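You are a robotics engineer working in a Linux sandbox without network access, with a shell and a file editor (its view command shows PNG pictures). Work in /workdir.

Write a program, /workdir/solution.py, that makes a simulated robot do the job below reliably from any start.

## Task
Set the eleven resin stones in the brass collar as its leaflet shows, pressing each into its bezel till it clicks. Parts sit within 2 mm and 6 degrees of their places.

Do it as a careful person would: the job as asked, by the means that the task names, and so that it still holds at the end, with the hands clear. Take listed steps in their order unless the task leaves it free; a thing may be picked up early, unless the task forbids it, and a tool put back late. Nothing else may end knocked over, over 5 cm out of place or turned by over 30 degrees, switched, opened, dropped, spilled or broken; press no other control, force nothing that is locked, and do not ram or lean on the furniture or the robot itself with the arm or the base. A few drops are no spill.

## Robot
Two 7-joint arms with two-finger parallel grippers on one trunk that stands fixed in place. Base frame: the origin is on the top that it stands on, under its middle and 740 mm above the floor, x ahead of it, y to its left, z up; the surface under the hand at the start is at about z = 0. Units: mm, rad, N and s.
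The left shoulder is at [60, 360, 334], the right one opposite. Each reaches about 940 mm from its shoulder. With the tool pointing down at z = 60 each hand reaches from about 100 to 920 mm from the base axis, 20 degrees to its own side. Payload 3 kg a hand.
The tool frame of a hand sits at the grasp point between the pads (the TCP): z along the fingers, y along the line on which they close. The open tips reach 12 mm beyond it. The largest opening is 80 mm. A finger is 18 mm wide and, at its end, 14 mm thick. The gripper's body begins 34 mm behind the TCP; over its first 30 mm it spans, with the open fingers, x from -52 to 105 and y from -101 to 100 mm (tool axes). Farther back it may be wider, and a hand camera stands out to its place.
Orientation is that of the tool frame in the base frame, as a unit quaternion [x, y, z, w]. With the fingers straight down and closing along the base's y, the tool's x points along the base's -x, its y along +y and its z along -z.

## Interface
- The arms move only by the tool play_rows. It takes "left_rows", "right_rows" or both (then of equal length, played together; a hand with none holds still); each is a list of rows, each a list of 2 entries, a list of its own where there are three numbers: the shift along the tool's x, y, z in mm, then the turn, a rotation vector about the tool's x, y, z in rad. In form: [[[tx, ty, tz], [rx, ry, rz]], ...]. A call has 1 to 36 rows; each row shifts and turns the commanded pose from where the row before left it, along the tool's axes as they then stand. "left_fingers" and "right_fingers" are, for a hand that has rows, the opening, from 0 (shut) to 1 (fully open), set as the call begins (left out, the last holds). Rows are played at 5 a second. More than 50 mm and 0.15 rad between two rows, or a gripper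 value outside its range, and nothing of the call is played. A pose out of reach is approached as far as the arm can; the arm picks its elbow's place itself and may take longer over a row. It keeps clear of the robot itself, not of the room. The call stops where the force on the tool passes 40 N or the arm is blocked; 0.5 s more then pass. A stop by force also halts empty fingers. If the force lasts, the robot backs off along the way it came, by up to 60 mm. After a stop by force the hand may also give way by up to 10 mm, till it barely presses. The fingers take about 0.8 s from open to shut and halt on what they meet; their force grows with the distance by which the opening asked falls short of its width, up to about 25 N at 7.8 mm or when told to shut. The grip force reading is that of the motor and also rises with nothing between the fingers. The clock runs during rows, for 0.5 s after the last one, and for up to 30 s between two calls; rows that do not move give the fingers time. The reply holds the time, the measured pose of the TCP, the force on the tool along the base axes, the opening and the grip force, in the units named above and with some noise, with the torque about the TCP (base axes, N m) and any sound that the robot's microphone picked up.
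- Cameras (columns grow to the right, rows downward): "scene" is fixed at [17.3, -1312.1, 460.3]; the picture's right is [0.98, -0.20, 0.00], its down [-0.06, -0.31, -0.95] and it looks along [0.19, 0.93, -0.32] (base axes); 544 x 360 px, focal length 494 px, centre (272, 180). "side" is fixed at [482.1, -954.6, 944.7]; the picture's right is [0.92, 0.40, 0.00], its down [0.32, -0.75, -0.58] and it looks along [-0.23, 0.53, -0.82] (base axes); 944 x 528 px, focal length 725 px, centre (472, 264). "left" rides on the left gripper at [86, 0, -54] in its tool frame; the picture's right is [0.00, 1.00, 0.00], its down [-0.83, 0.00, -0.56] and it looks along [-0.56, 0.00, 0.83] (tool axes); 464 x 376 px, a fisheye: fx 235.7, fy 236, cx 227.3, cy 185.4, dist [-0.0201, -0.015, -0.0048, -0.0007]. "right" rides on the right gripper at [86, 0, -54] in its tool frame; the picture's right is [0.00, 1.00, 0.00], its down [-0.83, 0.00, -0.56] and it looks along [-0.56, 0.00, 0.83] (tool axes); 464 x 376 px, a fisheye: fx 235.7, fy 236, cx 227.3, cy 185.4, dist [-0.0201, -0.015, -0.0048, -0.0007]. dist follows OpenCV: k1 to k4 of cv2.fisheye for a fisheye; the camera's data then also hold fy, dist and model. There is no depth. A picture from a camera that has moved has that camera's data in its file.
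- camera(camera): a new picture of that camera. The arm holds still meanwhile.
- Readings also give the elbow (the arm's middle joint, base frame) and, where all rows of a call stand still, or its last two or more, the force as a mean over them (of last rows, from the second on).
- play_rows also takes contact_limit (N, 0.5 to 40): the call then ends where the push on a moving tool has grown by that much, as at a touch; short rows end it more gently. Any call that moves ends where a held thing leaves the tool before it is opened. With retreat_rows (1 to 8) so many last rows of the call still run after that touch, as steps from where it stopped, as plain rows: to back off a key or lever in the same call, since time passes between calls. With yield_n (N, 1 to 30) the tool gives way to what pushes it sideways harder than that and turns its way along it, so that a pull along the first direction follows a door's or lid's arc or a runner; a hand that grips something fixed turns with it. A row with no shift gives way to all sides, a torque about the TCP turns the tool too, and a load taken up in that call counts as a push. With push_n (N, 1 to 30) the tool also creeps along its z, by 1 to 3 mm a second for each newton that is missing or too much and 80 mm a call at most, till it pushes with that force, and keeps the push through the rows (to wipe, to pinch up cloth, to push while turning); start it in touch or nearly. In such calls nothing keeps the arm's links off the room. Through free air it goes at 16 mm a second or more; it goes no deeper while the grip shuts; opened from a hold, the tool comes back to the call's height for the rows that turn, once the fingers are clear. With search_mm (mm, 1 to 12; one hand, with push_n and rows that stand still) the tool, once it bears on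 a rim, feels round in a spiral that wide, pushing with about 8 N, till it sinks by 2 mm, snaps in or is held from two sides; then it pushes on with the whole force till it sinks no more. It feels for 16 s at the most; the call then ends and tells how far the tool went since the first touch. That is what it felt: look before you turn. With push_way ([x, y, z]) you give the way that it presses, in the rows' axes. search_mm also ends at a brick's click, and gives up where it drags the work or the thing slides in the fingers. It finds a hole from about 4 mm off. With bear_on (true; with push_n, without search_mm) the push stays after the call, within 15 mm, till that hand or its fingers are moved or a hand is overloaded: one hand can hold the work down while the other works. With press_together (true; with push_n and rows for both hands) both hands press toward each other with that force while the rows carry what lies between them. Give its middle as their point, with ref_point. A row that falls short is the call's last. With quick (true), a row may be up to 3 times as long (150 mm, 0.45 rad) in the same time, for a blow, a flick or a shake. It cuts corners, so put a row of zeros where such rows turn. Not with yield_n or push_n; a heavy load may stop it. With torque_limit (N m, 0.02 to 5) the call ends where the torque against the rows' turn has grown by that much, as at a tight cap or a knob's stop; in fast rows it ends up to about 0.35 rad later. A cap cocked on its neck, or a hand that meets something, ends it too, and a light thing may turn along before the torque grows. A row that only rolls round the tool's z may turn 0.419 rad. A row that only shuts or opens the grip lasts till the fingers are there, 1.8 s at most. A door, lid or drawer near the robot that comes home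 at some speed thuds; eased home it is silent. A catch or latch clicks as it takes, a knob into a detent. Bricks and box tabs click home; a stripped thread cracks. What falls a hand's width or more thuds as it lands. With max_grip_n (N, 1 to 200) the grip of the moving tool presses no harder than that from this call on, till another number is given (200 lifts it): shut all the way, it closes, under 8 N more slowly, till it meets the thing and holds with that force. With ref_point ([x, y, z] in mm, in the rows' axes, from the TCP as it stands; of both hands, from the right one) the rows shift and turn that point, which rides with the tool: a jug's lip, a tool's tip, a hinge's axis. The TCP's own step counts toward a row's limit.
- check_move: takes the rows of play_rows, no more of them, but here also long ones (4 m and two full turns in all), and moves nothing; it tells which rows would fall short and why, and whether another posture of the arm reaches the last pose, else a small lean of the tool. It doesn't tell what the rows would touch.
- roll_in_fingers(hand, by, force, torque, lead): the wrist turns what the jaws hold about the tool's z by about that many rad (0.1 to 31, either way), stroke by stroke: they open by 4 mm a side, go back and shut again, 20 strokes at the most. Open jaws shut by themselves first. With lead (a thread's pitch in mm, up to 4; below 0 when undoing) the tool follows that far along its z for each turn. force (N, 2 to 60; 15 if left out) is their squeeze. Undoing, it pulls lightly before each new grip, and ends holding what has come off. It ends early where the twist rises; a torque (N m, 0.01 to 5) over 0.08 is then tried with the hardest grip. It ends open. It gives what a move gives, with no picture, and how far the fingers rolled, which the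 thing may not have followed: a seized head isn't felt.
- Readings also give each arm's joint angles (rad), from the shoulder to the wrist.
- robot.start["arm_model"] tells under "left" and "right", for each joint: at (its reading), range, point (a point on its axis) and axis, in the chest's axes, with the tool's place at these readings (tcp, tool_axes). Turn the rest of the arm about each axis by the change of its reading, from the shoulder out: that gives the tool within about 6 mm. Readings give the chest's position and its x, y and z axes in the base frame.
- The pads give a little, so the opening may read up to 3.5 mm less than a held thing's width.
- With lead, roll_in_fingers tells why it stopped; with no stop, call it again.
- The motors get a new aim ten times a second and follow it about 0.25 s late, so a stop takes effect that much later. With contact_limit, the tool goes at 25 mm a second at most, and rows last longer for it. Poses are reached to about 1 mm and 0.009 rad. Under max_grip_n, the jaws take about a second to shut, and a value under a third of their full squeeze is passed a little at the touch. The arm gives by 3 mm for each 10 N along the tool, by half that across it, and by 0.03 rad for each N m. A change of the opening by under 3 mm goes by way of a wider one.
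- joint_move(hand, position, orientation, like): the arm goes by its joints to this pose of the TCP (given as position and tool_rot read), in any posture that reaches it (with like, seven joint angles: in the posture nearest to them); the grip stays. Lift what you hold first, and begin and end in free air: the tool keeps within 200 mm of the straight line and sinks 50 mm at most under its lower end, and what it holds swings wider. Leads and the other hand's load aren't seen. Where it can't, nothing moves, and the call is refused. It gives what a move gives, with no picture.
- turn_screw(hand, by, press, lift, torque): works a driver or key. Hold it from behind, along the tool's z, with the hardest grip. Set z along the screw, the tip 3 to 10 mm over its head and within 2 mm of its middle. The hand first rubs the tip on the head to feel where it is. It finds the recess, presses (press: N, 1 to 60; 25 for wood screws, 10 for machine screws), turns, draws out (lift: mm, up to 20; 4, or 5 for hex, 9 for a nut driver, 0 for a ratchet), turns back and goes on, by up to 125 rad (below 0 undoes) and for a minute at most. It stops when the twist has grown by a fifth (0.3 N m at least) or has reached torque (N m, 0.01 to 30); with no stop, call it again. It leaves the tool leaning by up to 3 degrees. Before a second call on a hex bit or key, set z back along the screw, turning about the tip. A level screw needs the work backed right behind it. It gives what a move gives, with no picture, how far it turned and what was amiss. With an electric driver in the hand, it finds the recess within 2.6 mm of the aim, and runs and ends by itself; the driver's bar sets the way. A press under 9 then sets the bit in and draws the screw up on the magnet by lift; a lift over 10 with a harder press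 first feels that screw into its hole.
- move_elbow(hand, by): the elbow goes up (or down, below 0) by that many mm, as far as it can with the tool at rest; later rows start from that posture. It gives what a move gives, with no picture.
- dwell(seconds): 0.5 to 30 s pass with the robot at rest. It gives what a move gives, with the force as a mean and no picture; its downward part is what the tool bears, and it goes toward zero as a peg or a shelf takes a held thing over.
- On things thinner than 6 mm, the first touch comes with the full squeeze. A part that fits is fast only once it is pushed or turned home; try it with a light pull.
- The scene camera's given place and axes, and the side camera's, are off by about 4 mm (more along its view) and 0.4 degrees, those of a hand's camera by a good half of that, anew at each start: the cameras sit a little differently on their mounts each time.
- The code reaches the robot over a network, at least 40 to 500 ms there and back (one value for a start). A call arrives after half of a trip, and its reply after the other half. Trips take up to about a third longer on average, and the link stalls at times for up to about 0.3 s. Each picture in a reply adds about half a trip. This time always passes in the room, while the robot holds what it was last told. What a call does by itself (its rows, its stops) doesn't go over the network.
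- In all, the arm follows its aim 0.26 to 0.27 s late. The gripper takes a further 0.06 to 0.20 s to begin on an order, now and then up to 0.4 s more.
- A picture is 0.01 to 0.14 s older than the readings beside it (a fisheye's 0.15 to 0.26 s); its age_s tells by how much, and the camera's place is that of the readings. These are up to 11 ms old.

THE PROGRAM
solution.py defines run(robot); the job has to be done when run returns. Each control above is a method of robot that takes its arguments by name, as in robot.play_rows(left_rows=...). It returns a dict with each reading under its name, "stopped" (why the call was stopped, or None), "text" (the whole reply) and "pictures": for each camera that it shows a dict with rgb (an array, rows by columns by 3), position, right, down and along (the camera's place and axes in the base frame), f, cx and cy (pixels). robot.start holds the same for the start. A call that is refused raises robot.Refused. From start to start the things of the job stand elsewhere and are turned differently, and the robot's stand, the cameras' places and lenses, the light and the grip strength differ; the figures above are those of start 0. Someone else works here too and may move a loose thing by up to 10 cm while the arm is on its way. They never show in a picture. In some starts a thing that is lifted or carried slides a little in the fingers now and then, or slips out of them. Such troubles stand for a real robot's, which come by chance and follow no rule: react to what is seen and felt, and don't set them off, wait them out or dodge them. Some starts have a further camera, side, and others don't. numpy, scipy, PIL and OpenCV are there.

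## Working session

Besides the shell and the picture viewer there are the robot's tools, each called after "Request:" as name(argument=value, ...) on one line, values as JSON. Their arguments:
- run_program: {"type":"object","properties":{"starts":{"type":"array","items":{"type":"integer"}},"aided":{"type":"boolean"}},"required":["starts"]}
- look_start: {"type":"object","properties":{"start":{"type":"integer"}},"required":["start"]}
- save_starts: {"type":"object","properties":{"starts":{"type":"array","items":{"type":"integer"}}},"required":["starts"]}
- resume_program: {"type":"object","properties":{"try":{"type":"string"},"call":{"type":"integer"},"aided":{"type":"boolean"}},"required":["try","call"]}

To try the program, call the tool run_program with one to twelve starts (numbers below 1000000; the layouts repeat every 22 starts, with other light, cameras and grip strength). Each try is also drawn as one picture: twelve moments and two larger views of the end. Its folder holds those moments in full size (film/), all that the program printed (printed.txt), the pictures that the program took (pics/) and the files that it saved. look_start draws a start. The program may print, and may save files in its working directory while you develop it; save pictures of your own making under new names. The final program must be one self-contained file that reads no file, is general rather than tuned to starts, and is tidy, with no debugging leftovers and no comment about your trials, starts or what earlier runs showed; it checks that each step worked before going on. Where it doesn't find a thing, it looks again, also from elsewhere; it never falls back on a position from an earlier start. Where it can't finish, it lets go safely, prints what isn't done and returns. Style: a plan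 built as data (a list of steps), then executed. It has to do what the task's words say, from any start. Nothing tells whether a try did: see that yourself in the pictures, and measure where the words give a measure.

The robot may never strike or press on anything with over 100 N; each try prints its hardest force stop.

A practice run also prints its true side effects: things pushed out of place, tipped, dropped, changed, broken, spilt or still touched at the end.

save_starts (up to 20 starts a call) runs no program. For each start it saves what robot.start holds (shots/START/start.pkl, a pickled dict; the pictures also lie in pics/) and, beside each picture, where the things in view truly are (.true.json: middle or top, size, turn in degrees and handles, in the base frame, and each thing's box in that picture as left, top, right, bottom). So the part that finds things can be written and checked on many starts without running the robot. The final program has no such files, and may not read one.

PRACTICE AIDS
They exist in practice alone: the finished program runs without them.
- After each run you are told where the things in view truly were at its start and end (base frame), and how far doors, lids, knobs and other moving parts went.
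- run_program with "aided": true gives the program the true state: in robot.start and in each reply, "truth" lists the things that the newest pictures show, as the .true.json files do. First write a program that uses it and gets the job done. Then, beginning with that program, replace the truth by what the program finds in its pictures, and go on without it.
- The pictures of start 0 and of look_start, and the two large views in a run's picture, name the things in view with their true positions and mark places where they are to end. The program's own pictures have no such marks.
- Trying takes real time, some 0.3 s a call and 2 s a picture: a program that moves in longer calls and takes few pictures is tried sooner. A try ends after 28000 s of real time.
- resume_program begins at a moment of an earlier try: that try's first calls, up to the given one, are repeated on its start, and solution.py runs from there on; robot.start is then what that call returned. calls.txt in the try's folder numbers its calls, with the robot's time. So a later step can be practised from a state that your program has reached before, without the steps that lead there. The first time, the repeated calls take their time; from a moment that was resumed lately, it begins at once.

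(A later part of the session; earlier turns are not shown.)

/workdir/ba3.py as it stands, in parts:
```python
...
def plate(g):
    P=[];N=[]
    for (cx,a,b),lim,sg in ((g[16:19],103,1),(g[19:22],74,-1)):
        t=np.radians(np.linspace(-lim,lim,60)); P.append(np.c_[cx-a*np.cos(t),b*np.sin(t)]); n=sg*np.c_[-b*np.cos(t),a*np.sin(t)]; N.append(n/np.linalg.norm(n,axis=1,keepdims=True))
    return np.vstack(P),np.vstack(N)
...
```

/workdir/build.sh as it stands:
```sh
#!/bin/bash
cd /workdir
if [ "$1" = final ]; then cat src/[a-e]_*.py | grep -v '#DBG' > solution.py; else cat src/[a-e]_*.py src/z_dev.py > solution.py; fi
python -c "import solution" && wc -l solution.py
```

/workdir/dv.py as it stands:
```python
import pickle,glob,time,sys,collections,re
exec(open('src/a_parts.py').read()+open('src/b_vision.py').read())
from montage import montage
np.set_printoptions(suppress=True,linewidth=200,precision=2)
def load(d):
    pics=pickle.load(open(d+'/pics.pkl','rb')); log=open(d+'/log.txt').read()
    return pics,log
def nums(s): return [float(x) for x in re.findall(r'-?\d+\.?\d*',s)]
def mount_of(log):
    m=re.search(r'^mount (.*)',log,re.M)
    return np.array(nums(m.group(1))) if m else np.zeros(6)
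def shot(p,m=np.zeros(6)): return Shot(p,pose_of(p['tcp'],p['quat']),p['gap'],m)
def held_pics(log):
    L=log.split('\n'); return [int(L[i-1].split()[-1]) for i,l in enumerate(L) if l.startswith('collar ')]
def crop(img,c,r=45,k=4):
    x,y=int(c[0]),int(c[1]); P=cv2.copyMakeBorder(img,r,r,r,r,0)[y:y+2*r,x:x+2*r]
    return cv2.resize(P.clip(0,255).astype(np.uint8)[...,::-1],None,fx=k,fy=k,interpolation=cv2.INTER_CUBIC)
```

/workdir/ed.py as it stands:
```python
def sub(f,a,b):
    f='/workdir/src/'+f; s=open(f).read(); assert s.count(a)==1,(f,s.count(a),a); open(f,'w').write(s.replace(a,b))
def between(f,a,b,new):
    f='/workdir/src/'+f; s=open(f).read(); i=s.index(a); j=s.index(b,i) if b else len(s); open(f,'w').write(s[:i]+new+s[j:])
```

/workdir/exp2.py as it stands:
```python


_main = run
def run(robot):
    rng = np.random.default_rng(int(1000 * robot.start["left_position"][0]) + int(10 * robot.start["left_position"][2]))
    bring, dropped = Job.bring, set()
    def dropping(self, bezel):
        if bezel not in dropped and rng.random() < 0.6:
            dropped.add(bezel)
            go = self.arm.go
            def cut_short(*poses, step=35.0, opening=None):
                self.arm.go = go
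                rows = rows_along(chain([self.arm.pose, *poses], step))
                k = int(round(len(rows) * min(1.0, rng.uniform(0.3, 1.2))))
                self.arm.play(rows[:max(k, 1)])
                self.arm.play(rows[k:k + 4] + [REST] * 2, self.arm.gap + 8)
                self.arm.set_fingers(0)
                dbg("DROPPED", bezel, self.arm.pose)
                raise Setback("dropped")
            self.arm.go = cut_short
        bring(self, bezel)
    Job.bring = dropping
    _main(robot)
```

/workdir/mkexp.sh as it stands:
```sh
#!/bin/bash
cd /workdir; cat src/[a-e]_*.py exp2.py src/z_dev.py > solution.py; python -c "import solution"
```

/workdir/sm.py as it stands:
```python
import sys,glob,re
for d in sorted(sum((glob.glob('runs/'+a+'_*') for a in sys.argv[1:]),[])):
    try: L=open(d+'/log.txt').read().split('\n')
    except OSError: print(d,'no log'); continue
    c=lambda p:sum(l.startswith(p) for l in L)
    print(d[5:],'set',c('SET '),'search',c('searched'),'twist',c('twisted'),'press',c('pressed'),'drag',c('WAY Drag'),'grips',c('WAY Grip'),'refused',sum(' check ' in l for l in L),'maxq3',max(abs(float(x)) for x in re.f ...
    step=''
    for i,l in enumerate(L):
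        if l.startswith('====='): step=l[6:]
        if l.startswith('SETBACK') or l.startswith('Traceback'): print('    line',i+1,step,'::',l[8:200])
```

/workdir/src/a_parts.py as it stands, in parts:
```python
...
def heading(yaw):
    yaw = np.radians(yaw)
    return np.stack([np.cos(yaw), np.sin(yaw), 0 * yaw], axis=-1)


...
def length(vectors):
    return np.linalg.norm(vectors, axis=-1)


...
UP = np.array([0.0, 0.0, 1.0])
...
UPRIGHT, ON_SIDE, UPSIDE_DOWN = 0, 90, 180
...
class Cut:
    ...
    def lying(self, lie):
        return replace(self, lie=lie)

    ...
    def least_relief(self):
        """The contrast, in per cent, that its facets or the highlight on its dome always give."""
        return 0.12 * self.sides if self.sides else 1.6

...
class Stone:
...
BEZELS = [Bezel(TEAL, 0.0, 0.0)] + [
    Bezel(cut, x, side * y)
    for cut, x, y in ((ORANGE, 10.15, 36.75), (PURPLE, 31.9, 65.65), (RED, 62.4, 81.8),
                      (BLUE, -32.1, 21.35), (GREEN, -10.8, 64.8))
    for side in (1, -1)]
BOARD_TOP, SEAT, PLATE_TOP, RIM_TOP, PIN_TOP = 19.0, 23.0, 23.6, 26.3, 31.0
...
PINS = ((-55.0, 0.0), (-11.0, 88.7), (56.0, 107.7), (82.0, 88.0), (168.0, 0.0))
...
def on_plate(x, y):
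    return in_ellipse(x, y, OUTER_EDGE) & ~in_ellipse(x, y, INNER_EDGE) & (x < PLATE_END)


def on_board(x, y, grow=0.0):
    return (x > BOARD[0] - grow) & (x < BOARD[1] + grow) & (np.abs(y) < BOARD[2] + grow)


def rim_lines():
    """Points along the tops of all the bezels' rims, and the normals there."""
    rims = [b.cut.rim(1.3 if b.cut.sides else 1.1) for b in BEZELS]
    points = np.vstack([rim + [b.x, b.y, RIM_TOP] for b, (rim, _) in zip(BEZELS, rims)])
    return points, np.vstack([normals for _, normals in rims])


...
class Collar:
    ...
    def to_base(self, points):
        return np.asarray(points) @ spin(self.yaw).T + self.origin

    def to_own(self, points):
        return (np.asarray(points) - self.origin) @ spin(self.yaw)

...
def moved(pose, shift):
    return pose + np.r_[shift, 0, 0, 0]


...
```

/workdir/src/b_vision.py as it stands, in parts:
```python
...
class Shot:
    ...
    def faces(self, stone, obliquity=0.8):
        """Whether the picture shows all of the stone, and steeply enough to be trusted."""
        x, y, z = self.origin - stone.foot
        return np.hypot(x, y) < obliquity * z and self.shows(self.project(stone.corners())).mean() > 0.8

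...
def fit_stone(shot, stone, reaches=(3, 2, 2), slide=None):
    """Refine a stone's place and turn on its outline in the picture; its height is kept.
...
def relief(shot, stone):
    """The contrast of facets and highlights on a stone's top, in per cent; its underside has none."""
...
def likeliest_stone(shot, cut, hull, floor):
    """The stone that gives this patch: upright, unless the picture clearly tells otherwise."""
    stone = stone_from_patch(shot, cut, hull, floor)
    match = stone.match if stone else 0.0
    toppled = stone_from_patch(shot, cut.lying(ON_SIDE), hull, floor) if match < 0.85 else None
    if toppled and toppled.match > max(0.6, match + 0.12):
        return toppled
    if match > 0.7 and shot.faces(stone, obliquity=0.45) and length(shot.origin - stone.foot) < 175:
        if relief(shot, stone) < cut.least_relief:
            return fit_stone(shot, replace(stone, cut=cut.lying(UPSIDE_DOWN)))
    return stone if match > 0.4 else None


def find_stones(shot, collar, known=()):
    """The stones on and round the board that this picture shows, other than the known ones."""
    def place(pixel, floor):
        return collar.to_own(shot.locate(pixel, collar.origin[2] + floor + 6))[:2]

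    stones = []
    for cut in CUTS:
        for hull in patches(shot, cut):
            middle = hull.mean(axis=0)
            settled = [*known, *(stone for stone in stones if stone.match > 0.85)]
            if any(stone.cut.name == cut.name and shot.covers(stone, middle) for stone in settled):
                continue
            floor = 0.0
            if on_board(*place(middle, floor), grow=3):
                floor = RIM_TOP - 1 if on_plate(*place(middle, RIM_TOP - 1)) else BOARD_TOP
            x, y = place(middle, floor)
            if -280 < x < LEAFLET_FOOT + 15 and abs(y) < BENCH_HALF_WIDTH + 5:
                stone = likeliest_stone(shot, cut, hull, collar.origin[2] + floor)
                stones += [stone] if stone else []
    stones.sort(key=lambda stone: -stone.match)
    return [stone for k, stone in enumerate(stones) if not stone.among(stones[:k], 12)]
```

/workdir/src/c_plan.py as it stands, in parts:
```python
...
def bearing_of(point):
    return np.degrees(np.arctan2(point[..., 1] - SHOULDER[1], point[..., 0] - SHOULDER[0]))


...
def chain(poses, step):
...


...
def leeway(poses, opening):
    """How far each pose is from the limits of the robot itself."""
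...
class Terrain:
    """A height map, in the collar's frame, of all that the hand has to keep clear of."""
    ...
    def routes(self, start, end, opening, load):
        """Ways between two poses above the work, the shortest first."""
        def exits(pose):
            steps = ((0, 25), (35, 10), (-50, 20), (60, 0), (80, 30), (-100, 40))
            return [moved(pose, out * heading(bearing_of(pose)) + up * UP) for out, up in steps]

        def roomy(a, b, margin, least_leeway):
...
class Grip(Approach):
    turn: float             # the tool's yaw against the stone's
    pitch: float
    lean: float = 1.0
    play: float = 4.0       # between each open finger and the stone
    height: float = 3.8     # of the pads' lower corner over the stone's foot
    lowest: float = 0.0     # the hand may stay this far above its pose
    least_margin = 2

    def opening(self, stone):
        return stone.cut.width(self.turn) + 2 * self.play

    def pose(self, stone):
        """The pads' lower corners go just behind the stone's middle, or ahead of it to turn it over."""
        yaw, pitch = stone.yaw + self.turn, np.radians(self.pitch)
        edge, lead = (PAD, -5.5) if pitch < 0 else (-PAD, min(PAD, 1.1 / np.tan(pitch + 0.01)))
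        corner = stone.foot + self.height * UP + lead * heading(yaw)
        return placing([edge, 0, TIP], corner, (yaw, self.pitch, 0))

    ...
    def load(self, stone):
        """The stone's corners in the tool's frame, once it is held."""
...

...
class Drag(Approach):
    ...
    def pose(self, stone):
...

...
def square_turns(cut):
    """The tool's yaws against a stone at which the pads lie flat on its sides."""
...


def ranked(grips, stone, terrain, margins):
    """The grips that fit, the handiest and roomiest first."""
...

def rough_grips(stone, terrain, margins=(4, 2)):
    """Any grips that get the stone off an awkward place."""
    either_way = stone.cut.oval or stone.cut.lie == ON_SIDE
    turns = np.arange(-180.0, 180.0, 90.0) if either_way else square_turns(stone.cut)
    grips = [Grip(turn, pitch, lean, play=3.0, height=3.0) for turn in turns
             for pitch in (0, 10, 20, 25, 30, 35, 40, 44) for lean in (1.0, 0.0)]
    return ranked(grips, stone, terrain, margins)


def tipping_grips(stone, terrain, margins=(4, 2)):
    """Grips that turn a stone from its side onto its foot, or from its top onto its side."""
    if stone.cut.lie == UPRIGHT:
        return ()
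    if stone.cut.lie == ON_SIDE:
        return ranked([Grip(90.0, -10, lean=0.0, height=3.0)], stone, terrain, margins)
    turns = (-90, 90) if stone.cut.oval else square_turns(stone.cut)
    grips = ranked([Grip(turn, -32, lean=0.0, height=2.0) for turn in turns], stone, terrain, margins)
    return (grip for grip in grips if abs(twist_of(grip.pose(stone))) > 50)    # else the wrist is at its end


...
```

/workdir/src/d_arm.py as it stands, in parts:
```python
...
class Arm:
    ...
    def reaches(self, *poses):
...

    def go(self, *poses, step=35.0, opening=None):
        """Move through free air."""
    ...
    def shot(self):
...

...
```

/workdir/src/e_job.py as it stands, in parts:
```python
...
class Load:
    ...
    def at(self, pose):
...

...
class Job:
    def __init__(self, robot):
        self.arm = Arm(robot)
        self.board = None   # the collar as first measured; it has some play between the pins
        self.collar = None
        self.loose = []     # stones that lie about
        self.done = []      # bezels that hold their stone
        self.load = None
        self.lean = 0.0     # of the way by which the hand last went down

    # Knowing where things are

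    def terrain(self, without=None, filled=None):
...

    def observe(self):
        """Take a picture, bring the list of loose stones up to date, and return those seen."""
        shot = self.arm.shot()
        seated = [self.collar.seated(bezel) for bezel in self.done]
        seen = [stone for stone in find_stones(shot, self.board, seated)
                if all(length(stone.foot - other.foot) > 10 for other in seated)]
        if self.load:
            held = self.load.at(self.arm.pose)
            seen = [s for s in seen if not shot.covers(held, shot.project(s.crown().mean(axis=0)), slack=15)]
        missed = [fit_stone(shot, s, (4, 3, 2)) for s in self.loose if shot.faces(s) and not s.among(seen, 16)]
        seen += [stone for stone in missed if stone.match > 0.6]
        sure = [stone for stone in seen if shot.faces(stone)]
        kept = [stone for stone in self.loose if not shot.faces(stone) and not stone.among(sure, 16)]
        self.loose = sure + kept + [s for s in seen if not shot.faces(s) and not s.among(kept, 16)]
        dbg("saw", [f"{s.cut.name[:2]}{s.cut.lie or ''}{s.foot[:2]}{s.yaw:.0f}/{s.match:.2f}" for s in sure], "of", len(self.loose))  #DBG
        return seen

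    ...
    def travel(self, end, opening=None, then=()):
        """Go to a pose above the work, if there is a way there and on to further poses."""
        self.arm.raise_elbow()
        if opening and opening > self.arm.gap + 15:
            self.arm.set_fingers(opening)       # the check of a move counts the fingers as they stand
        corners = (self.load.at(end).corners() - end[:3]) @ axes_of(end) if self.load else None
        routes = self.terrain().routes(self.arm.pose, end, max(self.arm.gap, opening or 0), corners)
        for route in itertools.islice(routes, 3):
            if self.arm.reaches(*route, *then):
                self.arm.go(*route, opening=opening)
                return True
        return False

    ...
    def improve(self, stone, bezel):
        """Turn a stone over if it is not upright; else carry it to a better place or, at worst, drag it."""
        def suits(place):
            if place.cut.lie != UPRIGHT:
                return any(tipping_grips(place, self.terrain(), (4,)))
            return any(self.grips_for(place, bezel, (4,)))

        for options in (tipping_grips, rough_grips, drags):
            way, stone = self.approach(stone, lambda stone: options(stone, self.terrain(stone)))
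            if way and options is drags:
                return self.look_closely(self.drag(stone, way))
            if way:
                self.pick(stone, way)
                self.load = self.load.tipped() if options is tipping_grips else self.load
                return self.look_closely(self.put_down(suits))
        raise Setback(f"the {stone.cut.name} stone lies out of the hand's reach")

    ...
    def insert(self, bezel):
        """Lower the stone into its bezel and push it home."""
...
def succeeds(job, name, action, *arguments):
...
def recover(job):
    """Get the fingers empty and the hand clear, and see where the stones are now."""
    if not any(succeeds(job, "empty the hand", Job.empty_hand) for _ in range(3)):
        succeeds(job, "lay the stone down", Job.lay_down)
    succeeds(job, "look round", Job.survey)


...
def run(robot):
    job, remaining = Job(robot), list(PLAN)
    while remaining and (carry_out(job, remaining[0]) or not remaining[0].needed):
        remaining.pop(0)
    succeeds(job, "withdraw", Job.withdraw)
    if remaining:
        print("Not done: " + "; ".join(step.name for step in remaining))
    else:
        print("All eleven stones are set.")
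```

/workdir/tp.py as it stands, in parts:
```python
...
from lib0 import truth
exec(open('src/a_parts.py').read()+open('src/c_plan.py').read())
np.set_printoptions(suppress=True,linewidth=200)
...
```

```bash
cd /workdir && cat > /tmp/e1.py <<'EOF'
import sys; sys.path.insert(0,'/workdir')
from ed import *
sub('a_parts.py','''def rim_lines():''','''def ground_height(x, y):
    """The height at which a loose stone rests there; it rides up on the edge of the plate."""
    ring = 6 * heading(np.arange(0, 360, 30))
    share = min(2 * on_plate(x + ring[:, 0], y + ring[:, 1]).mean(), 1)
    return BOARD_TOP + share * (RIM_TOP - 1 - BOARD_TOP) if on_board(x, y, grow=3) else 0.0


def rim_lines():''')
sub('a_parts.py','''0.12 * self.sides if self.sides else 1.6''','''0.12 * self.sides if self.sides else 1.4''')
sub('b_vision.py','''            floor = 0.0
            if on_board(*place(middle, floor), grow=3):
                floor = RIM_TOP - 1 if on_plate(*place(middle, RIM_TOP - 1)) else BOARD_TOP
            x, y = place(middle, floor)
''','''            floor = ground_height(*place(middle, 0.0))
            if floor:
                floor = max(ground_height(*place(middle, PLATE_TOP)), BOARD_TOP)
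            x, y = place(middle, floor)
''')
sub('b_vision.py','''    """The stone that gives this patch: upright, unless the picture clearly tells otherwise."""''','''    """The stone that gives this patch: lying flat, unless it clearly fits better on its side."""''')
sub('b_vision.py','''    if match > 0.7 and shot.faces(stone, obliquity=0.45) and length(shot.origin - stone.foot) < 175:
        if relief(shot, stone) < cut.least_relief:
            return fit_stone(shot, replace(stone, cut=cut.lying(UPSIDE_DOWN)))
    return stone if match > 0.4 else None
''','''    return stone if match > 0.4 else None


def way_up(shot, stone):
    """The same stone, but upside down if a close picture from above shows its plain underside."""
    close = shot.faces(stone, obliquity=0.45) and length(shot.origin - stone.foot) < 175
    if close and stone.cut.lie == UPRIGHT and stone.match > 0.7 and relief(shot, stone) < stone.cut.least_relief:
        return fit_stone(shot, replace(stone, cut=stone.cut.lying(UPSIDE_DOWN)))
    return stone
''')
sub('e_job.py','''        self.lean = 0.0     # of the way by which the hand last went down
''','''        self.lean = 0.0     # of the way by which the hand last went down
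        self.upset = False  # whether a stone may have fallen or been tipped over
''')
sub('e_job.py','''        if self.load:
            held = self.load.at(self.arm.pose)
''','''        if self.upset:
            seen = [way_up(shot, stone) for stone in seen]
        if self.load:
            held = self.load.at(self.arm.pose)
''')
sub('e_job.py','''    if not any(succeeds(job, "empty the hand"''','''    job.upset = True
    if not any(succeeds(job, "empty the hand"''')
sub('e_job.py','''        for options in (tipping_grips, rough_grips, drags):
''','''        self.upset |= stone.cut.lie != UPRIGHT
        for options in (tipping_grips, rough_grips, drags):
''')
sub('c_plan.py','''            return [moved(pose, out * heading(bearing_of(pose)) + up * UP) for out, up in steps]
''','''            righted = np.r_[pose[:3] + 25 * UP, pose[3], 25, 0]
            return [moved(pose, out * heading(bearing_of(pose)) + up * UP) for out, up in steps] + [righted]
''')
sub('c_plan.py','''    grips = [Grip(turn, pitch, lean, play=3.0, height=3.0) for turn in turns
             for pitch in (0, 10, 20, 25, 30, 35, 40, 44) for lean in (1.0, 0.0)]
    return ranked(grips, stone, terrain, margins)
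''','''    for height in (3.0, 5.5) if stone.foot[2] > terrain.collar.origin[2] + 10 else (3.0,):
        grips = [Grip(turn, pitch, lean, play=3.0, height=height) for turn in turns
                 for pitch in (0, 10, 20, 25, 30, 35, 40, 44) for lean in (1.0, 0.0)]
        yield from ranked(grips, stone, terrain, margins)
''')
sub('e_job.py','''        routes = self.terrain().routes(self.arm.pose, end, max(self.arm.gap, opening or 0), corners)
        for route in itertools.islice(routes, 3):
            if self.arm.reaches(*route, *then):
                self.arm.go(*route, opening=opening)
''','''        widest = max(self.arm.gap, opening or 0)
        for route in itertools.islice(self.terrain().routes(self.arm.pose, end, widest, corners), 3):
            if self.arm.reaches(*route, *then):
                cramped = leeway(chain([self.arm.pose, *route], 20), widest).min() < 30
                self.arm.go(*route, step=18 if cramped else 35, opening=opening)
''')
sub('e_job.py','''"; ".join(step.name for step in remaining))''','''"; ".join(step.name for step in remaining if step.needed))''')
EOF
python /tmp/e1.py && ./build.sh
cat > tp2.py <<'EOF'
import sys,time,collections
exec(open('src/a_parts.py').read()+open('src/c_plan.py').read())
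np.set_printoptions(suppress=True,linewidth=200,precision=1)
rng=np.random.default_rng(int(sys.argv[1])); R=collections.Counter()
for n in range(int(sys.argv[2])):
    c=Collar(np.array([301,rng.choice([-190,-390]),0.]),0); k=rng.integers(11); cut=BEZELS[k].cut.lying(rng.choice([0,0,90,180]))
    seated=[c.seated(b) for b in BEZELS[:k]]; T=Terrain(c,seated)
    while True:
        x,y=rng.uniform(-69,90),rng.uniform(-125,125)
        s=Stone(cut,c.to_base([x,y,ground_height(x,y)]),rng.uniform(0,360))
        if all(length((s.foot-q.foot)[:2])>q.cut.b+cut.b+1 for q in seated) and all(np.hypot(x-a,abs(y)-b)>cut.b+2 for a,b in PINS): break
    res='none'
    for name,opt in(('tip',tipping_grips),('grip',rough_grips),('drag',drags)):
        g=next(iter(opt(s,T)),None)
        if g: res=name+(str(g.height) if name=='grip' else ''); break
    R[res]+=1
    if res=='none': print(k,cut.name,cut.lie,round(x),round(y),round(s.foot[2],1),round(s.yaw),'near',round(min([length((s.foot-q.foot)[:2]) for q in seated]+[99])),flush=True)
print(R)
EOF
time python tp2.py 1 200
```

```text
1646 solution.py
3 purple 180 -8 -30 25.3 181 near 20
10 green 90 87 -76 20.0 172 near 25
7 blue 0 13 -60 25.3 141 near 20
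7 blue 0 -10 -43 25.3 258 near 21
Still running in the background as job /tmp/bash_jobs.1000/96ed4f3d0ee0 (pid 6465).
```

```bash
cd /workdir && cat /tmp/bash_jobs.1000/96ed4f3d0ee0/stdout; kill -- -$(cat /tmp/bash_jobs.1000/96ed4f3d0ee0/pid); sed -i "s/,('drag',drags))/)/" tp2.py; export OMP_NUM_THREADS=1; time timeout 400 python tp2.py 1 200
```

```text
1646 solution.py
3 purple 180 -8 -30 25.3 181 near 20
10 green 90 87 -76 20.0 172 near 25
7 blue 0 13 -60 25.3 141 near 20
7 blue 0 -10 -43 25.3 258 near 21
0 teal 90 4 -109 19.0 231 near 99
9 green 180 -32 85 19.0 140 near 64
3 purple 180 -8 -30 25.3 181 near 20
6 red 90 -46 54 19.0 99 near 59
8 blue 90 34 27 19.0 12 near 26
3 purple 0 84 63 19.0 122 near 79
10 green 0 31 29 22.2 12 near 23
10 green 180 -60 -29 19.0 202 near 29
10 green 90 87 -76 20.0 172 near 25
7 blue 0 13 -60 25.3 141 near 20
6 red 90 -44 -56 20.0 151 near 57
7 blue 90 52 52 21.1 260 near 24
7 blue 0 -10 -43 25.3 258 near 21
10 green 180 45 44 19.0 259 near 25
4 purple 0 11 108 19.0 84 near 47
3 purple 0 34 -33 20.0 202 near 24
4 purple 0 -32 87 19.0 256 near 66
3 purple 180 11 -106 19.0 336 near 69
8 blue 90 52 51 20.0 319 near 24
4 purple 0 -18 27 25.3 91 near 30
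6 red 90 -6 100 19.0 6 near 51
9 green 0 84 63 19.0 166 near 29
8 blue 0 61 -55 19.0 83 near 27
Counter({'grip3.0': 129, 'tip': 33, 'none': 23, 'grip5.5': 15})
real	0m30.995s
user	0m29.839s
sys	0m0.626s
```

```bash
cd /workdir && cat > /tmp/e2.py <<'EOF'
import sys; sys.path.insert(0,'/workdir')
from ed import *
sub('c_plan.py','''    least_margin = 2
''','''    least_margin: int = 2
''')
between('c_plan.py','def rough_grips','def tipping_grips','''def rough_grips(stone, terrain, margins=(4, 2)):
    """Any grips that get the stone off an awkward place; on the board also high and tight ones."""
    either_way = stone.cut.oval or stone.cut.lie == ON_SIDE
    turns = np.arange(-180.0, 180.0, 90.0) if either_way else square_turns(stone.cut)
    kinds = [(3.0, 3.0, margins), (3.0, 5.5, margins), (2.0, 6.5, (1,))]
    for play, height, allowed in kinds if on_board(*terrain.collar.to_own(stone.foot)[:2]) else kinds[:1]:
        grips = [Grip(turn, pitch, lean, play, height, least_margin=min(2, *allowed)) for turn in turns
                 for pitch in (0, 10, 20, 25, 30, 35, 40, 44) for lean in (1.0, 0.0)]
        yield from ranked(grips, stone, terrain, allowed)


''')
EOF
python /tmp/e2.py && ./build.sh; export OMP_NUM_THREADS=1; time timeout 400 python tp2.py 1 200
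```

```text
1647 solution.py
0 teal 90 4 -109 19.0 231 near 99
9 green 180 -32 85 19.0 140 near 64
3 purple 180 -8 -30 25.3 181 near 20
6 red 90 -46 54 19.0 99 near 59
8 blue 90 34 27 19.0 12 near 26
3 purple 0 84 63 19.0 122 near 79
10 green 180 -60 -29 19.0 202 near 29
10 green 90 87 -76 20.0 172 near 25
7 blue 0 13 -60 25.3 141 near 20
6 red 90 -44 -56 20.0 151 near 57
7 blue 90 52 52 21.1 260 near 24
10 green 180 45 44 19.0 259 near 25
4 purple 0 11 108 19.0 84 near 47
3 purple 0 34 -33 20.0 202 near 24
8 blue 90 52 51 20.0 319 near 24
4 purple 0 -18 27 25.3 91 near 30
9 green 0 84 63 19.0 166 near 29
Counter({'grip3.0': 129, 'tip': 33, 'none': 17, 'grip5.5': 15, 'grip6.5': 6})
real	0m29.299s
user	0m28.559s
sys	0m0.659s
```

```bash
cd /workdir && ./mkexp.sh
```

```text
(no output)
```

Request:
run_program(starts=[52,53,54,55,56,57], aided=true)

```text
start 52: the program ran to its end; ended at 2053 s after 1105 calls; force stops 0; side effects: none; picture: runs/031_start52/film.png
truly, at the start (base frame, mm): oval teal stone middle [277.0, -625.0, 6.0], turned -56.0 degrees; square orange stone middle [148.0, -276.0, 6.0], turned -76.0 degrees; square orange stone middle [310.0, -580.0, 6.0], turned -109.0 degrees; oval purple stone middle [278.0, -538.0, 6.0], turned -12.0 degrees; oval purple stone middle [364.0, -245.0, 6.0], turned -114.0 degrees; round red stone middle [214.0, -462.0, 6.0], turned -93.0 degrees; round red stone middle [321.0, -235.0, 6.0], turned -106.0 degrees; round blue stone middle [185.0, -333.0, 6.0], turned -86.0 degrees; round blue stone middle [186.0, -575.0, 6.0], turned -80.0 degrees; six-sided green stone middle [394.0, -180.0, 6.0], turned -42.0 degrees; six-sided green stone middle [180.0, -193.0, 6.0], turned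 -52.0 degrees; brass collar middle [358.0, -390.0, 23.0], turned -90.0 degrees; blue thread spool middle [475.0, 90.0, 18.0], turned -90.0 degrees; comb bar middle [365.0, -50.0, 10.0], turned -90.0 degrees; warp roller middle [373.0, 10.0, 12.0], turned -90.0 degrees; loom leaflet middle [614.0, 205.0, 133.0], turned -90.0 degrees
truly, at the end (base frame, mm): oval teal stone middle [301.0, -391.0, 30.0], turned -91.0 degrees; square orange stone middle [311.0, -355.0, 29.0], turned 1.0 degrees; square orange stone middle [312.0, -428.0, 29.0], turned 91.0 degrees; oval purple stone middle [334.0, -457.0, 30.0], turned 90.0 degrees; oval purple stone middle [332.0, -326.0, 30.0], turned -91.0 degrees; round red stone middle [364.0, -473.0, 30.0], turned 179.0 degrees; round red stone middle [363.0, -309.0, 30.0], turned -145.0 degrees; round blue stone middle [269.0, -413.0, 30.0], turned -140.0 degrees; round blue stone middle [269.0, -370.0, 30.0], turned -11.0 degrees; six-sided green stone middle [291.0, -456.0, 29.0], turned -89.0 degrees; six-sided green stone middle [290.0, -327.0, 29.0], turned -150.0 degrees; brass collar middle [358.0, -391.0, 23.0], turned -90.0 degrees; collar leaflet middle [589.0, -404.0, 133.0], turned -88.0 degrees; loom leaflet middle [614.0, 205.0, 133.0], turned -90.0 degrees; comb bar middle [365.0, -50.0, 10.0], turned -90.0 degrees; white bead pot middle [475.0, 263.0, 16.0], turned -90.0 degrees
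set the left orange stone: dropped
set the right orange stone: dropped
set the right purple stone: dropped
set the right red stone: dropped
set the left blue stone: dropped
set the right blue stone: dropped
set the left green stone: dropped
set the right green stone: dropped
set the right green stone: the green stone is not where it was
All eleven stones are set.

start 53: the program ran to its end; ended at 2126 s after 1287 calls; force stops 0; side effects: none; picture: runs/031_start53/film.png
truly, at the start (base frame, mm): oval teal stone middle [162.0, -613.0, 6.0], turned 15.0 degrees; square orange stone middle [180.0, -284.0, 6.0], turned -88.0 degrees; square orange stone middle [177.0, -541.0, 6.0], turned -145.0 degrees; oval purple stone middle [357.0, -580.0, 6.0], turned -66.0 degrees; oval purple stone middle [168.0, -203.0, 6.0], turned -114.0 degrees; round red stone middle [311.0, -558.0, 6.0], turned -58.0 degrees; round red stone middle [228.0, -137.0, 6.0], turned -112.0 degrees; round blue stone middle [216.0, -326.0, 6.0], turned -59.0 degrees; round blue stone middle [284.0, -645.0, 6.0], turned -112.0 degrees; six-sided green stone middle [369.0, -223.0, 6.0], turned -85.0 degrees; six-sided green stone middle [394.0, -178.0, 6.0], turned -66.0 degrees; vial stopper middle [95.0, -814.0, 9.0], turned 90.0 degrees; orange bead vial middle [170.0, -785.0, 23.0], turned -90.0 degrees; green bead vial middle [170.0, -845.0, 23.0], turned -90.0 degrees; vial stopper middle [95.0, -870.0, 9.0], turned 90.0 degrees; teal bead vial middle [230.0, -785.0, 23.0], turned -90.0 degrees
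truly, at the end (base frame, mm): oval teal stone middle [301.0, -389.0, 30.0], turned 90.0 degrees; square orange stone middle [311.0, -352.0, 29.0], turned 180.0 degrees; square orange stone middle [311.0, -425.0, 29.0], turned 180.0 degrees; oval purple stone middle [333.0, -454.0, 30.0], turned 89.0 degrees; oval purple stone middle [333.0, -323.0, 30.0], turned -90.0 degrees; round red stone middle [363.0, -471.0, 30.0], turned -66.0 degrees; round red stone middle [364.0, -307.0, 30.0], turned -116.0 degrees; round blue stone middle [269.0, -367.0, 30.0], turned -70.0 degrees; round blue stone middle [269.0, -410.0, 30.0], turned -26.0 degrees; six-sided green stone middle [291.0, -324.0, 29.0], turned 150.0 degrees; six-sided green stone middle [290.0, -453.0, 29.0], turned -151.0 degrees; brass collar middle [358.0, -389.0, 23.0], turned -90.0 degrees; collar leaflet middle [590.0, -374.0, 133.0], turned -87.0 degrees; loom leaflet middle [614.0, 205.0, 133.0], turned -90.0 degrees; comb bar middle [365.0, -50.0, 10.0], turned -90.0 degrees; white bead pot middle [475.0, 263.0, 16.0], turned -90.0 degrees
lay out the orange stones: stopped in row 10 (right hand): the held thing left the tool; the commanded pose is now the measured one
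set the left orange stone: stopped in row 14 (right hand): the held thing left the tool; the commanded pose is now the measured one
set the left orange stone: dropped
set the right orange stone: dropped
set the left purple stone: dropped
set the right purple stone: dropped
set the right purple stone: the purple stone slipped out of the fingers
set the left red stone: dropped
set the right red stone: dropped
set the left blue stone: dropped
set the right blue stone: dropped
set the left green stone: dropped
set the right green stone: dropped
All eleven stones are set.

start 54: the program ran to its end; ended at 1692 s after 1086 calls; force stops 0; side effects: none; picture: runs/031_start54/film.png
truly, at the start (base frame, mm): oval teal stone middle [349.0, -643.0, 6.0], turned -56.0 degrees; square orange stone middle [225.0, -207.0, 6.0], turned -73.0 degrees; square orange stone middle [176.0, -531.0, 6.0], turned -138.0 degrees; oval purple stone middle [350.0, -527.0, 6.0], turned -41.0 degrees; oval purple stone middle [154.0, -223.0, 6.0], turned -141.0 degrees; round red stone middle [310.0, -550.0, 6.0], turned -93.0 degrees; round red stone middle [360.0, -185.0, 6.0], turned -91.0 degrees; round blue stone middle [344.0, -224.0, 6.0], turned -128.0 degrees; round blue stone middle [300.0, -612.0, 6.0], turned -124.0 degrees; six-sided green stone middle [422.0, -208.0, 6.0], turned -65.0 degrees; six-sided green stone middle [296.0, -146.0, 6.0], turned -34.0 degrees; brass collar middle [358.0, -390.0, 23.0], turned -90.0 degrees; collar leaflet middle [592.0, -439.0, 133.0], turned -89.0 degrees; blue thread spool middle [475.0, 90.0, 18.0], turned -90.0 degrees; comb bar middle [365.0, -50.0, 10.0], turned -90.0 degrees; warp roller middle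 [373.0, 10.0, 12.0], turned -90.0 degrees
truly, at the end (base frame, mm): oval teal stone middle [301.0, -388.0, 30.0], turned -89.0 degrees; square orange stone middle [312.0, -352.0, 29.0], turned 0.0 degrees; square orange stone middle [311.0, -425.0, 29.0], turned 180.0 degrees; oval purple stone middle [333.0, -454.0, 30.0], turned 88.0 degrees; oval purple stone middle [334.0, -323.0, 30.0], turned 89.0 degrees; round red stone middle [363.0, -471.0, 30.0], turned -89.0 degrees; round red stone middle [364.0, -307.0, 30.0], turned 128.0 degrees; round blue stone middle [269.0, -367.0, 30.0], turned -164.0 degrees; round blue stone middle [269.0, -410.0, 30.0], turned -85.0 degrees; six-sided green stone middle [291.0, -324.0, 29.0], turned -90.0 degrees; six-sided green stone middle [290.0, -453.0, 29.0], turned -90.0 degrees; brass collar middle [358.0, -389.0, 23.0], turned -90.0 degrees; collar leaflet middle [592.0, -439.0, 133.0], turned -89.0 degrees; loom leaflet middle [614.0, 205.0, 133.0], turned -90.0 degrees; comb bar middle [365.0, -50.0, 10.0], turned -90.0 degrees; white bead pot middle [475.0, 263.0, 16.0], turned -90.0 degrees
set the middle teal stone: dropped
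set the left orange stone: dropped
set the left purple stone: dropped
set the right purple stone: dropped
set the left red stone: dropped
set the left red stone: no two pictures of the red stone agree
set the left red stone: stopped in row 6 (right hand): the held thing left the tool; the commanded pose is now the measured one
set the left blue stone: dropped
set the left blue stone: stopped in row 12 (right hand): the held thing left the tool; the commanded pose is now the measured one
set the left green stone: stopped in row 13 (right hand): the held thing left the tool; the commanded pose is now the measured one
set the right green stone: the green stone is not where it was
All eleven stones are set.

start 55: the program ran to its end; ended at 1073 s after 734 calls; force stops 0; side effects: none; picture: runs/031_start55/film.png
truly, at the start (base frame, mm): oval teal stone middle [336.0, -634.0, 6.0], turned -40.0 degrees; square orange stone middle [298.0, -160.0, 6.0], turned -37.0 degrees; square orange stone middle [308.0, -546.0, 6.0], turned -94.0 degrees; oval purple stone middle [265.0, -569.0, 6.0], turned -66.0 degrees; oval purple stone middle [288.0, -218.0, 6.0], turned -125.0 degrees; round red stone middle [209.0, -528.0, 6.0], turned -96.0 degrees; round red stone middle [411.0, -148.0, 6.0], turned -105.0 degrees; round blue stone middle [340.0, -209.0, 6.0], turned -65.0 degrees; round blue stone middle [136.0, -546.0, 6.0], turned -81.0 degrees; six-sided green stone middle [413.0, -192.0, 6.0], turned -71.0 degrees; six-sided green stone middle [160.0, -215.0, 6.0], turned -52.0 degrees; brass collar middle [358.0, -390.0, 23.0], turned -90.0 degrees; collar leaflet middle [592.0, -382.0, 133.0], turned -89.0 degrees; loom leaflet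 middle [614.0, 205.0, 133.0], turned -90.0 degrees; blue thread spool middle [475.0, 90.0, 18.0], turned -90.0 degrees; clasp tin middle [290.0, -785.0, 9.0], turned -90.0 degrees
truly, at the end (base frame, mm): oval teal stone middle [301.0, -388.0, 30.0], turned -90.0 degrees; square orange stone middle [312.0, -352.0, 29.0], turned 90.0 degrees; square orange stone middle [311.0, -425.0, 29.0], turned 180.0 degrees; oval purple stone middle [333.0, -454.0, 30.0], turned -90.0 degrees; oval purple stone middle [334.0, -323.0, 30.0], turned -91.0 degrees; round red stone middle [363.0, -471.0, 30.0], turned -105.0 degrees; round red stone middle [364.0, -307.0, 30.0], turned -79.0 degrees; round blue stone middle [269.0, -367.0, 30.0], turned -99.0 degrees; round blue stone middle [269.0, -409.0, 30.0], turned 39.0 degrees; six-sided green stone middle [309.0, -409.0, 34.0], turned -62.0 degrees; six-sided green stone middle [291.0, -323.0, 29.0], turned -31.0 degrees; brass collar middle [358.0, -389.0, 23.0], turned -90.0 degrees; collar leaflet middle [592.0, -382.0, 133.0], turned -89.0 degrees; loom leaflet middle [614.0, 205.0, 133.0], turned -90.0 degrees; comb bar middle [365.0, -50.0, 10.0], turned -90.0 degrees; white bead pot middle [475.0, 263.0, 16.0], turned -90.0 degrees
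set the left orange stone: dropped
set the left blue stone: dropped
set the right blue stone: dropped
set the left green stone: dropped
set the left green stone: the green stone is not where it was
set the right green stone: dropped
set the right green stone: the green stone lies out of the hand's reach
set the right green stone: the green stone lies out of the hand's reach
set the right green stone: the green stone lies out of the hand's reach
set the right green stone: the green stone lies out of the hand's reach
set the right green stone: the green stone lies out of the hand's reach
set the right green stone: the green stone lies out of the hand's reach
Not done: set the right green stone; check the collar

start 56: the program ran to its end; ended at 1562 s after 786 calls; force stops 0; side effects: none; picture: runs/031_start56/film.png
truly, at the start (base frame, mm): oval teal stone middle [178.0, -612.0, 6.0], turned -9.0 degrees; square orange stone middle [177.0, -351.0, 6.0], turned -55.0 degrees; square orange stone middle [216.0, -497.0, 6.0], turned -163.0 degrees; oval purple stone middle [348.0, -559.0, 6.0], turned -60.0 degrees; oval purple stone middle [116.0, -207.0, 6.0], turned -154.0 degrees; round red stone middle [159.0, -537.0, 6.0], turned -73.0 degrees; round red stone middle [470.0, -174.0, 6.0], turned -110.0 degrees; round blue stone middle [319.0, -204.0, 6.0], turned -87.0 degrees; round blue stone middle [305.0, -657.0, 6.0], turned -100.0 degrees; six-sided green stone middle [363.0, -240.0, 6.0], turned -76.0 degrees; six-sided green stone middle [278.0, -172.0, 6.0], turned -18.0 degrees; loom leaflet middle [614.0, 205.0, 133.0], turned -90.0 degrees; blue thread spool middle [475.0, 90.0, 18.0], turned -90.0 degrees; vial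 stopper middle [95.0, -814.0, 9.0], turned 90.0 degrees; orange bead vial middle [170.0, -785.0, 23.0], turned -90.0 degrees; green bead vial middle [170.0, -845.0, 23.0], turned -90.0 degrees
truly, at the end (base frame, mm): oval teal stone middle [301.0, -392.0, 30.0], turned 90.0 degrees; square orange stone middle [311.0, -428.0, 29.0], turned -180.0 degrees; square orange stone middle [310.0, -355.0, 29.0], turned -179.0 degrees; oval purple stone middle [332.0, -325.0, 30.0], turned -89.0 degrees; oval purple stone middle [334.0, -457.0, 30.0], turned 90.0 degrees; round red stone middle [364.0, -473.0, 30.0], turned 69.0 degrees; round red stone middle [362.0, -309.0, 30.0], turned -13.0 degrees; round blue stone middle [268.0, -371.0, 30.0], turned -112.0 degrees; round blue stone middle [269.0, -413.0, 30.0], turned 172.0 degrees; six-sided green stone middle [289.0, -327.0, 29.0], turned 31.0 degrees; six-sided green stone middle [291.0, -456.0, 29.0], turned -29.0 degrees; brass collar middle [357.0, -391.0, 23.0], turned -89.0 degrees; collar leaflet middle [604.0, -365.0, 133.0], turned -89.0 degrees; loom leaflet middle [614.0, 205.0, 133.0], turned -90.0 degrees; comb bar middle [365.0, -50.0, 10.0], turned -90.0 degrees; white bead pot middle [475.0, 263.0, 16.0], turned -90.0 degrees
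set the left orange stone: dropped
set the right red stone: dropped
set the left blue stone: dropped
set the right blue stone: dropped
set the left green stone: dropped
All eleven stones are set.

start 57: the program ran to its end; ended at 1680 s after 972 calls; force stops 0; side effects: none; picture: runs/031_start57/film.png
truly, at the start (base frame, mm): oval teal stone middle [309.0, -614.0, 6.0], turned -46.0 degrees; square orange stone middle [286.0, -188.0, 6.0], turned -80.0 degrees; square orange stone middle [177.0, -517.0, 6.0], turned -124.0 degrees; oval purple stone middle [403.0, -579.0, 6.0], turned -73.0 degrees; oval purple stone middle [293.0, -115.0, 6.0], turned -149.0 degrees; round red stone middle [148.0, -433.0, 6.0], turned -95.0 degrees; round red stone middle [243.0, -165.0, 6.0], turned -69.0 degrees; round blue stone middle [322.0, -235.0, 6.0], turned -123.0 degrees; round blue stone middle [251.0, -623.0, 6.0], turned -103.0 degrees; six-sided green stone middle [374.0, -225.0, 6.0], turned -88.0 degrees; six-sided green stone middle [172.0, -227.0, 6.0], turned -19.0 degrees; blue thread spool middle [475.0, 90.0, 18.0], turned -90.0 degrees; comb bar middle [365.0, -50.0, 10.0], turned -90.0 degrees; warp roller middle [373.0, 10.0, 12.0], turned -90.0 degrees; collar leaflet middle [600.0, -352.0, 133.0], turned -93.0 degrees; loom leaflet middle [614.0, 205.0, 133.0], turned -90.0 degrees
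truly, at the end (base frame, mm): oval teal stone middle [301.0, -390.0, 30.0], turned 90.0 degrees; square orange stone middle [311.0, -354.0, 29.0], turned -90.0 degrees; square orange stone middle [311.0, -427.0, 29.0], turned 180.0 degrees; oval purple stone middle [333.0, -456.0, 30.0], turned -91.0 degrees; oval purple stone middle [333.0, -325.0, 30.0], turned 90.0 degrees; round red stone middle [364.0, -472.0, 30.0], turned -128.0 degrees; round red stone middle [363.0, -308.0, 30.0], turned -163.0 degrees; round blue stone middle [269.0, -369.0, 30.0], turned 163.0 degrees; round blue stone middle [269.0, -412.0, 30.0], turned -63.0 degrees; six-sided green stone middle [290.0, -326.0, 29.0], turned -150.0 degrees; six-sided green stone middle [275.0, -391.0, 29.0], turned 155.0 degrees; brass collar middle [358.0, -390.0, 23.0], turned -90.0 degrees; collar leaflet middle [600.0, -352.0, 133.0], turned -93.0 degrees; loom leaflet middle [614.0, 205.0, 133.0], turned -90.0 degrees; comb bar middle [365.0, -50.0, 10.0], turned -90.0 degrees; white bead pot middle [475.0, 263.0, 16.0], turned -90.0 degrees
set the middle teal stone: dropped
set the middle teal stone: the fingers shut to 0 mm on the teal stone
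set the left purple stone: dropped
set the left red stone: dropped
set the right red stone: dropped
set the right red stone: the fingers shut to 10 mm on the red stone
set the left blue stone: dropped
set the right blue stone: dropped
set the left green stone: dropped
set the right green stone: the green stone slipped out of the fingers
set the right green stone: dropped
set the right green stone: the green stone lies out of the hand's reach
set the right green stone: the green stone lies out of the hand's reach
set the right green stone: the green stone lies out of the hand's reach
set the right green stone: the green stone lies out of the hand's reach
set the right green stone: the green stone lies out of the hand's reach
Not done: set the right green stone; check the collar
```

```bash
cd /workdir && python sm.py 031 | grep -v dropped; cat vw.py; for s in 55 57; do grep -n -B2 "^look green" runs/031_start$s/log.txt | tail -4 | cut -c1-250; done
```

```text
031_start52 set 11 search 5 twist 0 press 12 drag 6 grips 32 refused 1 maxq3 0.9 real time 1385
    line 1148 set the right green stone 1 :: the green stone is not where it was
031_start53 set 11 search 1 twist 0 press 12 drag 4 grips 42 refused 1 maxq3 1.2 real time 1390
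    line 87 lay out the orange stones 0 :: stopped in row 10 (right hand): the held thing left the tool; the commanded pose is now the measured one
    line 236 set the left orange stone 0 :: stopped in row 14 (right hand): the held thing left the tool; the commanded pose is now the measured one
    line 647 set the right purple stone 1 :: the purple stone slipped out of the fingers
031_start54 set 11 search 9 twist 0 press 11 drag 3 grips 33 refused 1 maxq3 0.8 real time 1275
    line 785 set the left red stone 1 :: no two pictures of the red stone agree
    line 835 set the left red stone 2 :: stopped in row 6 (right hand): the held thing left the tool; the commanded pose is now the measured one
    line 999 set the left blue stone 1 :: stopped in row 12 (right hand): the held thing left the tool; the commanded pose is now the measured one
    line 1128 set the left green stone 0 :: stopped in row 13 (right hand): the held thing left the tool; the commanded pose is now the measured one
    line 1182 set the right green stone 0 :: the green stone is not where it was
031_start55 set 10 search 1 twist 0 press 0 drag 0 grips 23 refused 0 maxq3 0.6 real time 905
    line 652 set the left green stone 1 :: the green stone is not where it was
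    line 786 set the right green stone 1 :: the green stone lies out of the hand's reach
    line 806 set the right green stone 2 :: the green stone lies out of the hand's reach
    line 826 set the right green stone 3 :: the green stone lies out of the hand's reach
    line 846 set the right green stone 4 :: the green stone lies out of the hand's reach
    line 866 set the right green stone 5 :: the green stone lies out of the hand's reach
    line 886 set the right green stone 6 :: the green stone lies out of the hand's reach
031_start56 set 11 search 3 twist 0 press 11 drag 3 grips 24 refused 1 maxq3 1.3 real time 941
031_start57 set 10 search 0 twist 0 press 0 drag 3 grips 31 refused 0 maxq3 1.5 real time 1226
    line 192 set the middle teal stone 1 :: the fingers shut to 0 mm on the teal stone
    line 585 set the right red stone 1 :: the fingers shut to 10 mm on the red stone
    line 977 set the right green stone 0 :: the green stone slipped out of the fingers
    line 1080 set the right green stone 2 :: the green stone lies out of the hand's reach
    line 1101 set the right green stone 3 :: the green stone lies out of the hand's reach
    line 1121 set the right green stone 4 :: the green stone lies out of the hand's reach
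    line 1141 set the right green stone 5 :: the green stone lies out of the hand's reach
    line 1161 set the right green stone 6 :: the green stone lies out of the hand's reach
# vw.py run k1 k2 ... : tile pictures
exec(open('dv.py').read())
d=glob.glob('runs/'+sys.argv[1]+'*')[0]; pics,log=load(d); T=[]
for k in sys.argv[2:]:
    p=pics[int(k)]; im=np.ascontiguousarray(p['rgb'][...,::-1]); im=cv2.resize(im,None,fx=1.5,fy=1.5,interpolation=cv2.INTER_CUBIC); cv2.putText(im,k,(5,20),0,0.7,(0,255,255),2); T.append(im)
    print(k,[(t['name'].split()[-2],t['centre'],t['yaw'],t['tilt']) for t in p.get('truth') or [] if t['name'].endswith('stone') and (t['tilt']>3 or 10<t['centre'][2]<28 or t['centre'][2]>31)])
T+= [T[0]*0]*(len(T)%2)
cv2.imwrite('v/a.png',np.vstack([np.hstack(T[i:i+2]) for i in range(0,len(T),2)]))
--
883-  #719 picture 111
884-saw ['gr[ 309.5 -410.5]24/0.60'] of 1
885:look green [ 309.5 -410.5   26.7] minus truth [ 0.5 -1.5 -1.3] -3.64 0.60 lie 0 tilt 41
--
1158-  #957 picture 148
1159-saw ['gr180[ 275.5 -390.8]4/0.85'] of 1
1160:look green [ 275.5 -390.8   26.5] minus truth [0.5 0.2 3.5] -0.74 0.85 lie 180 tilt 178
```

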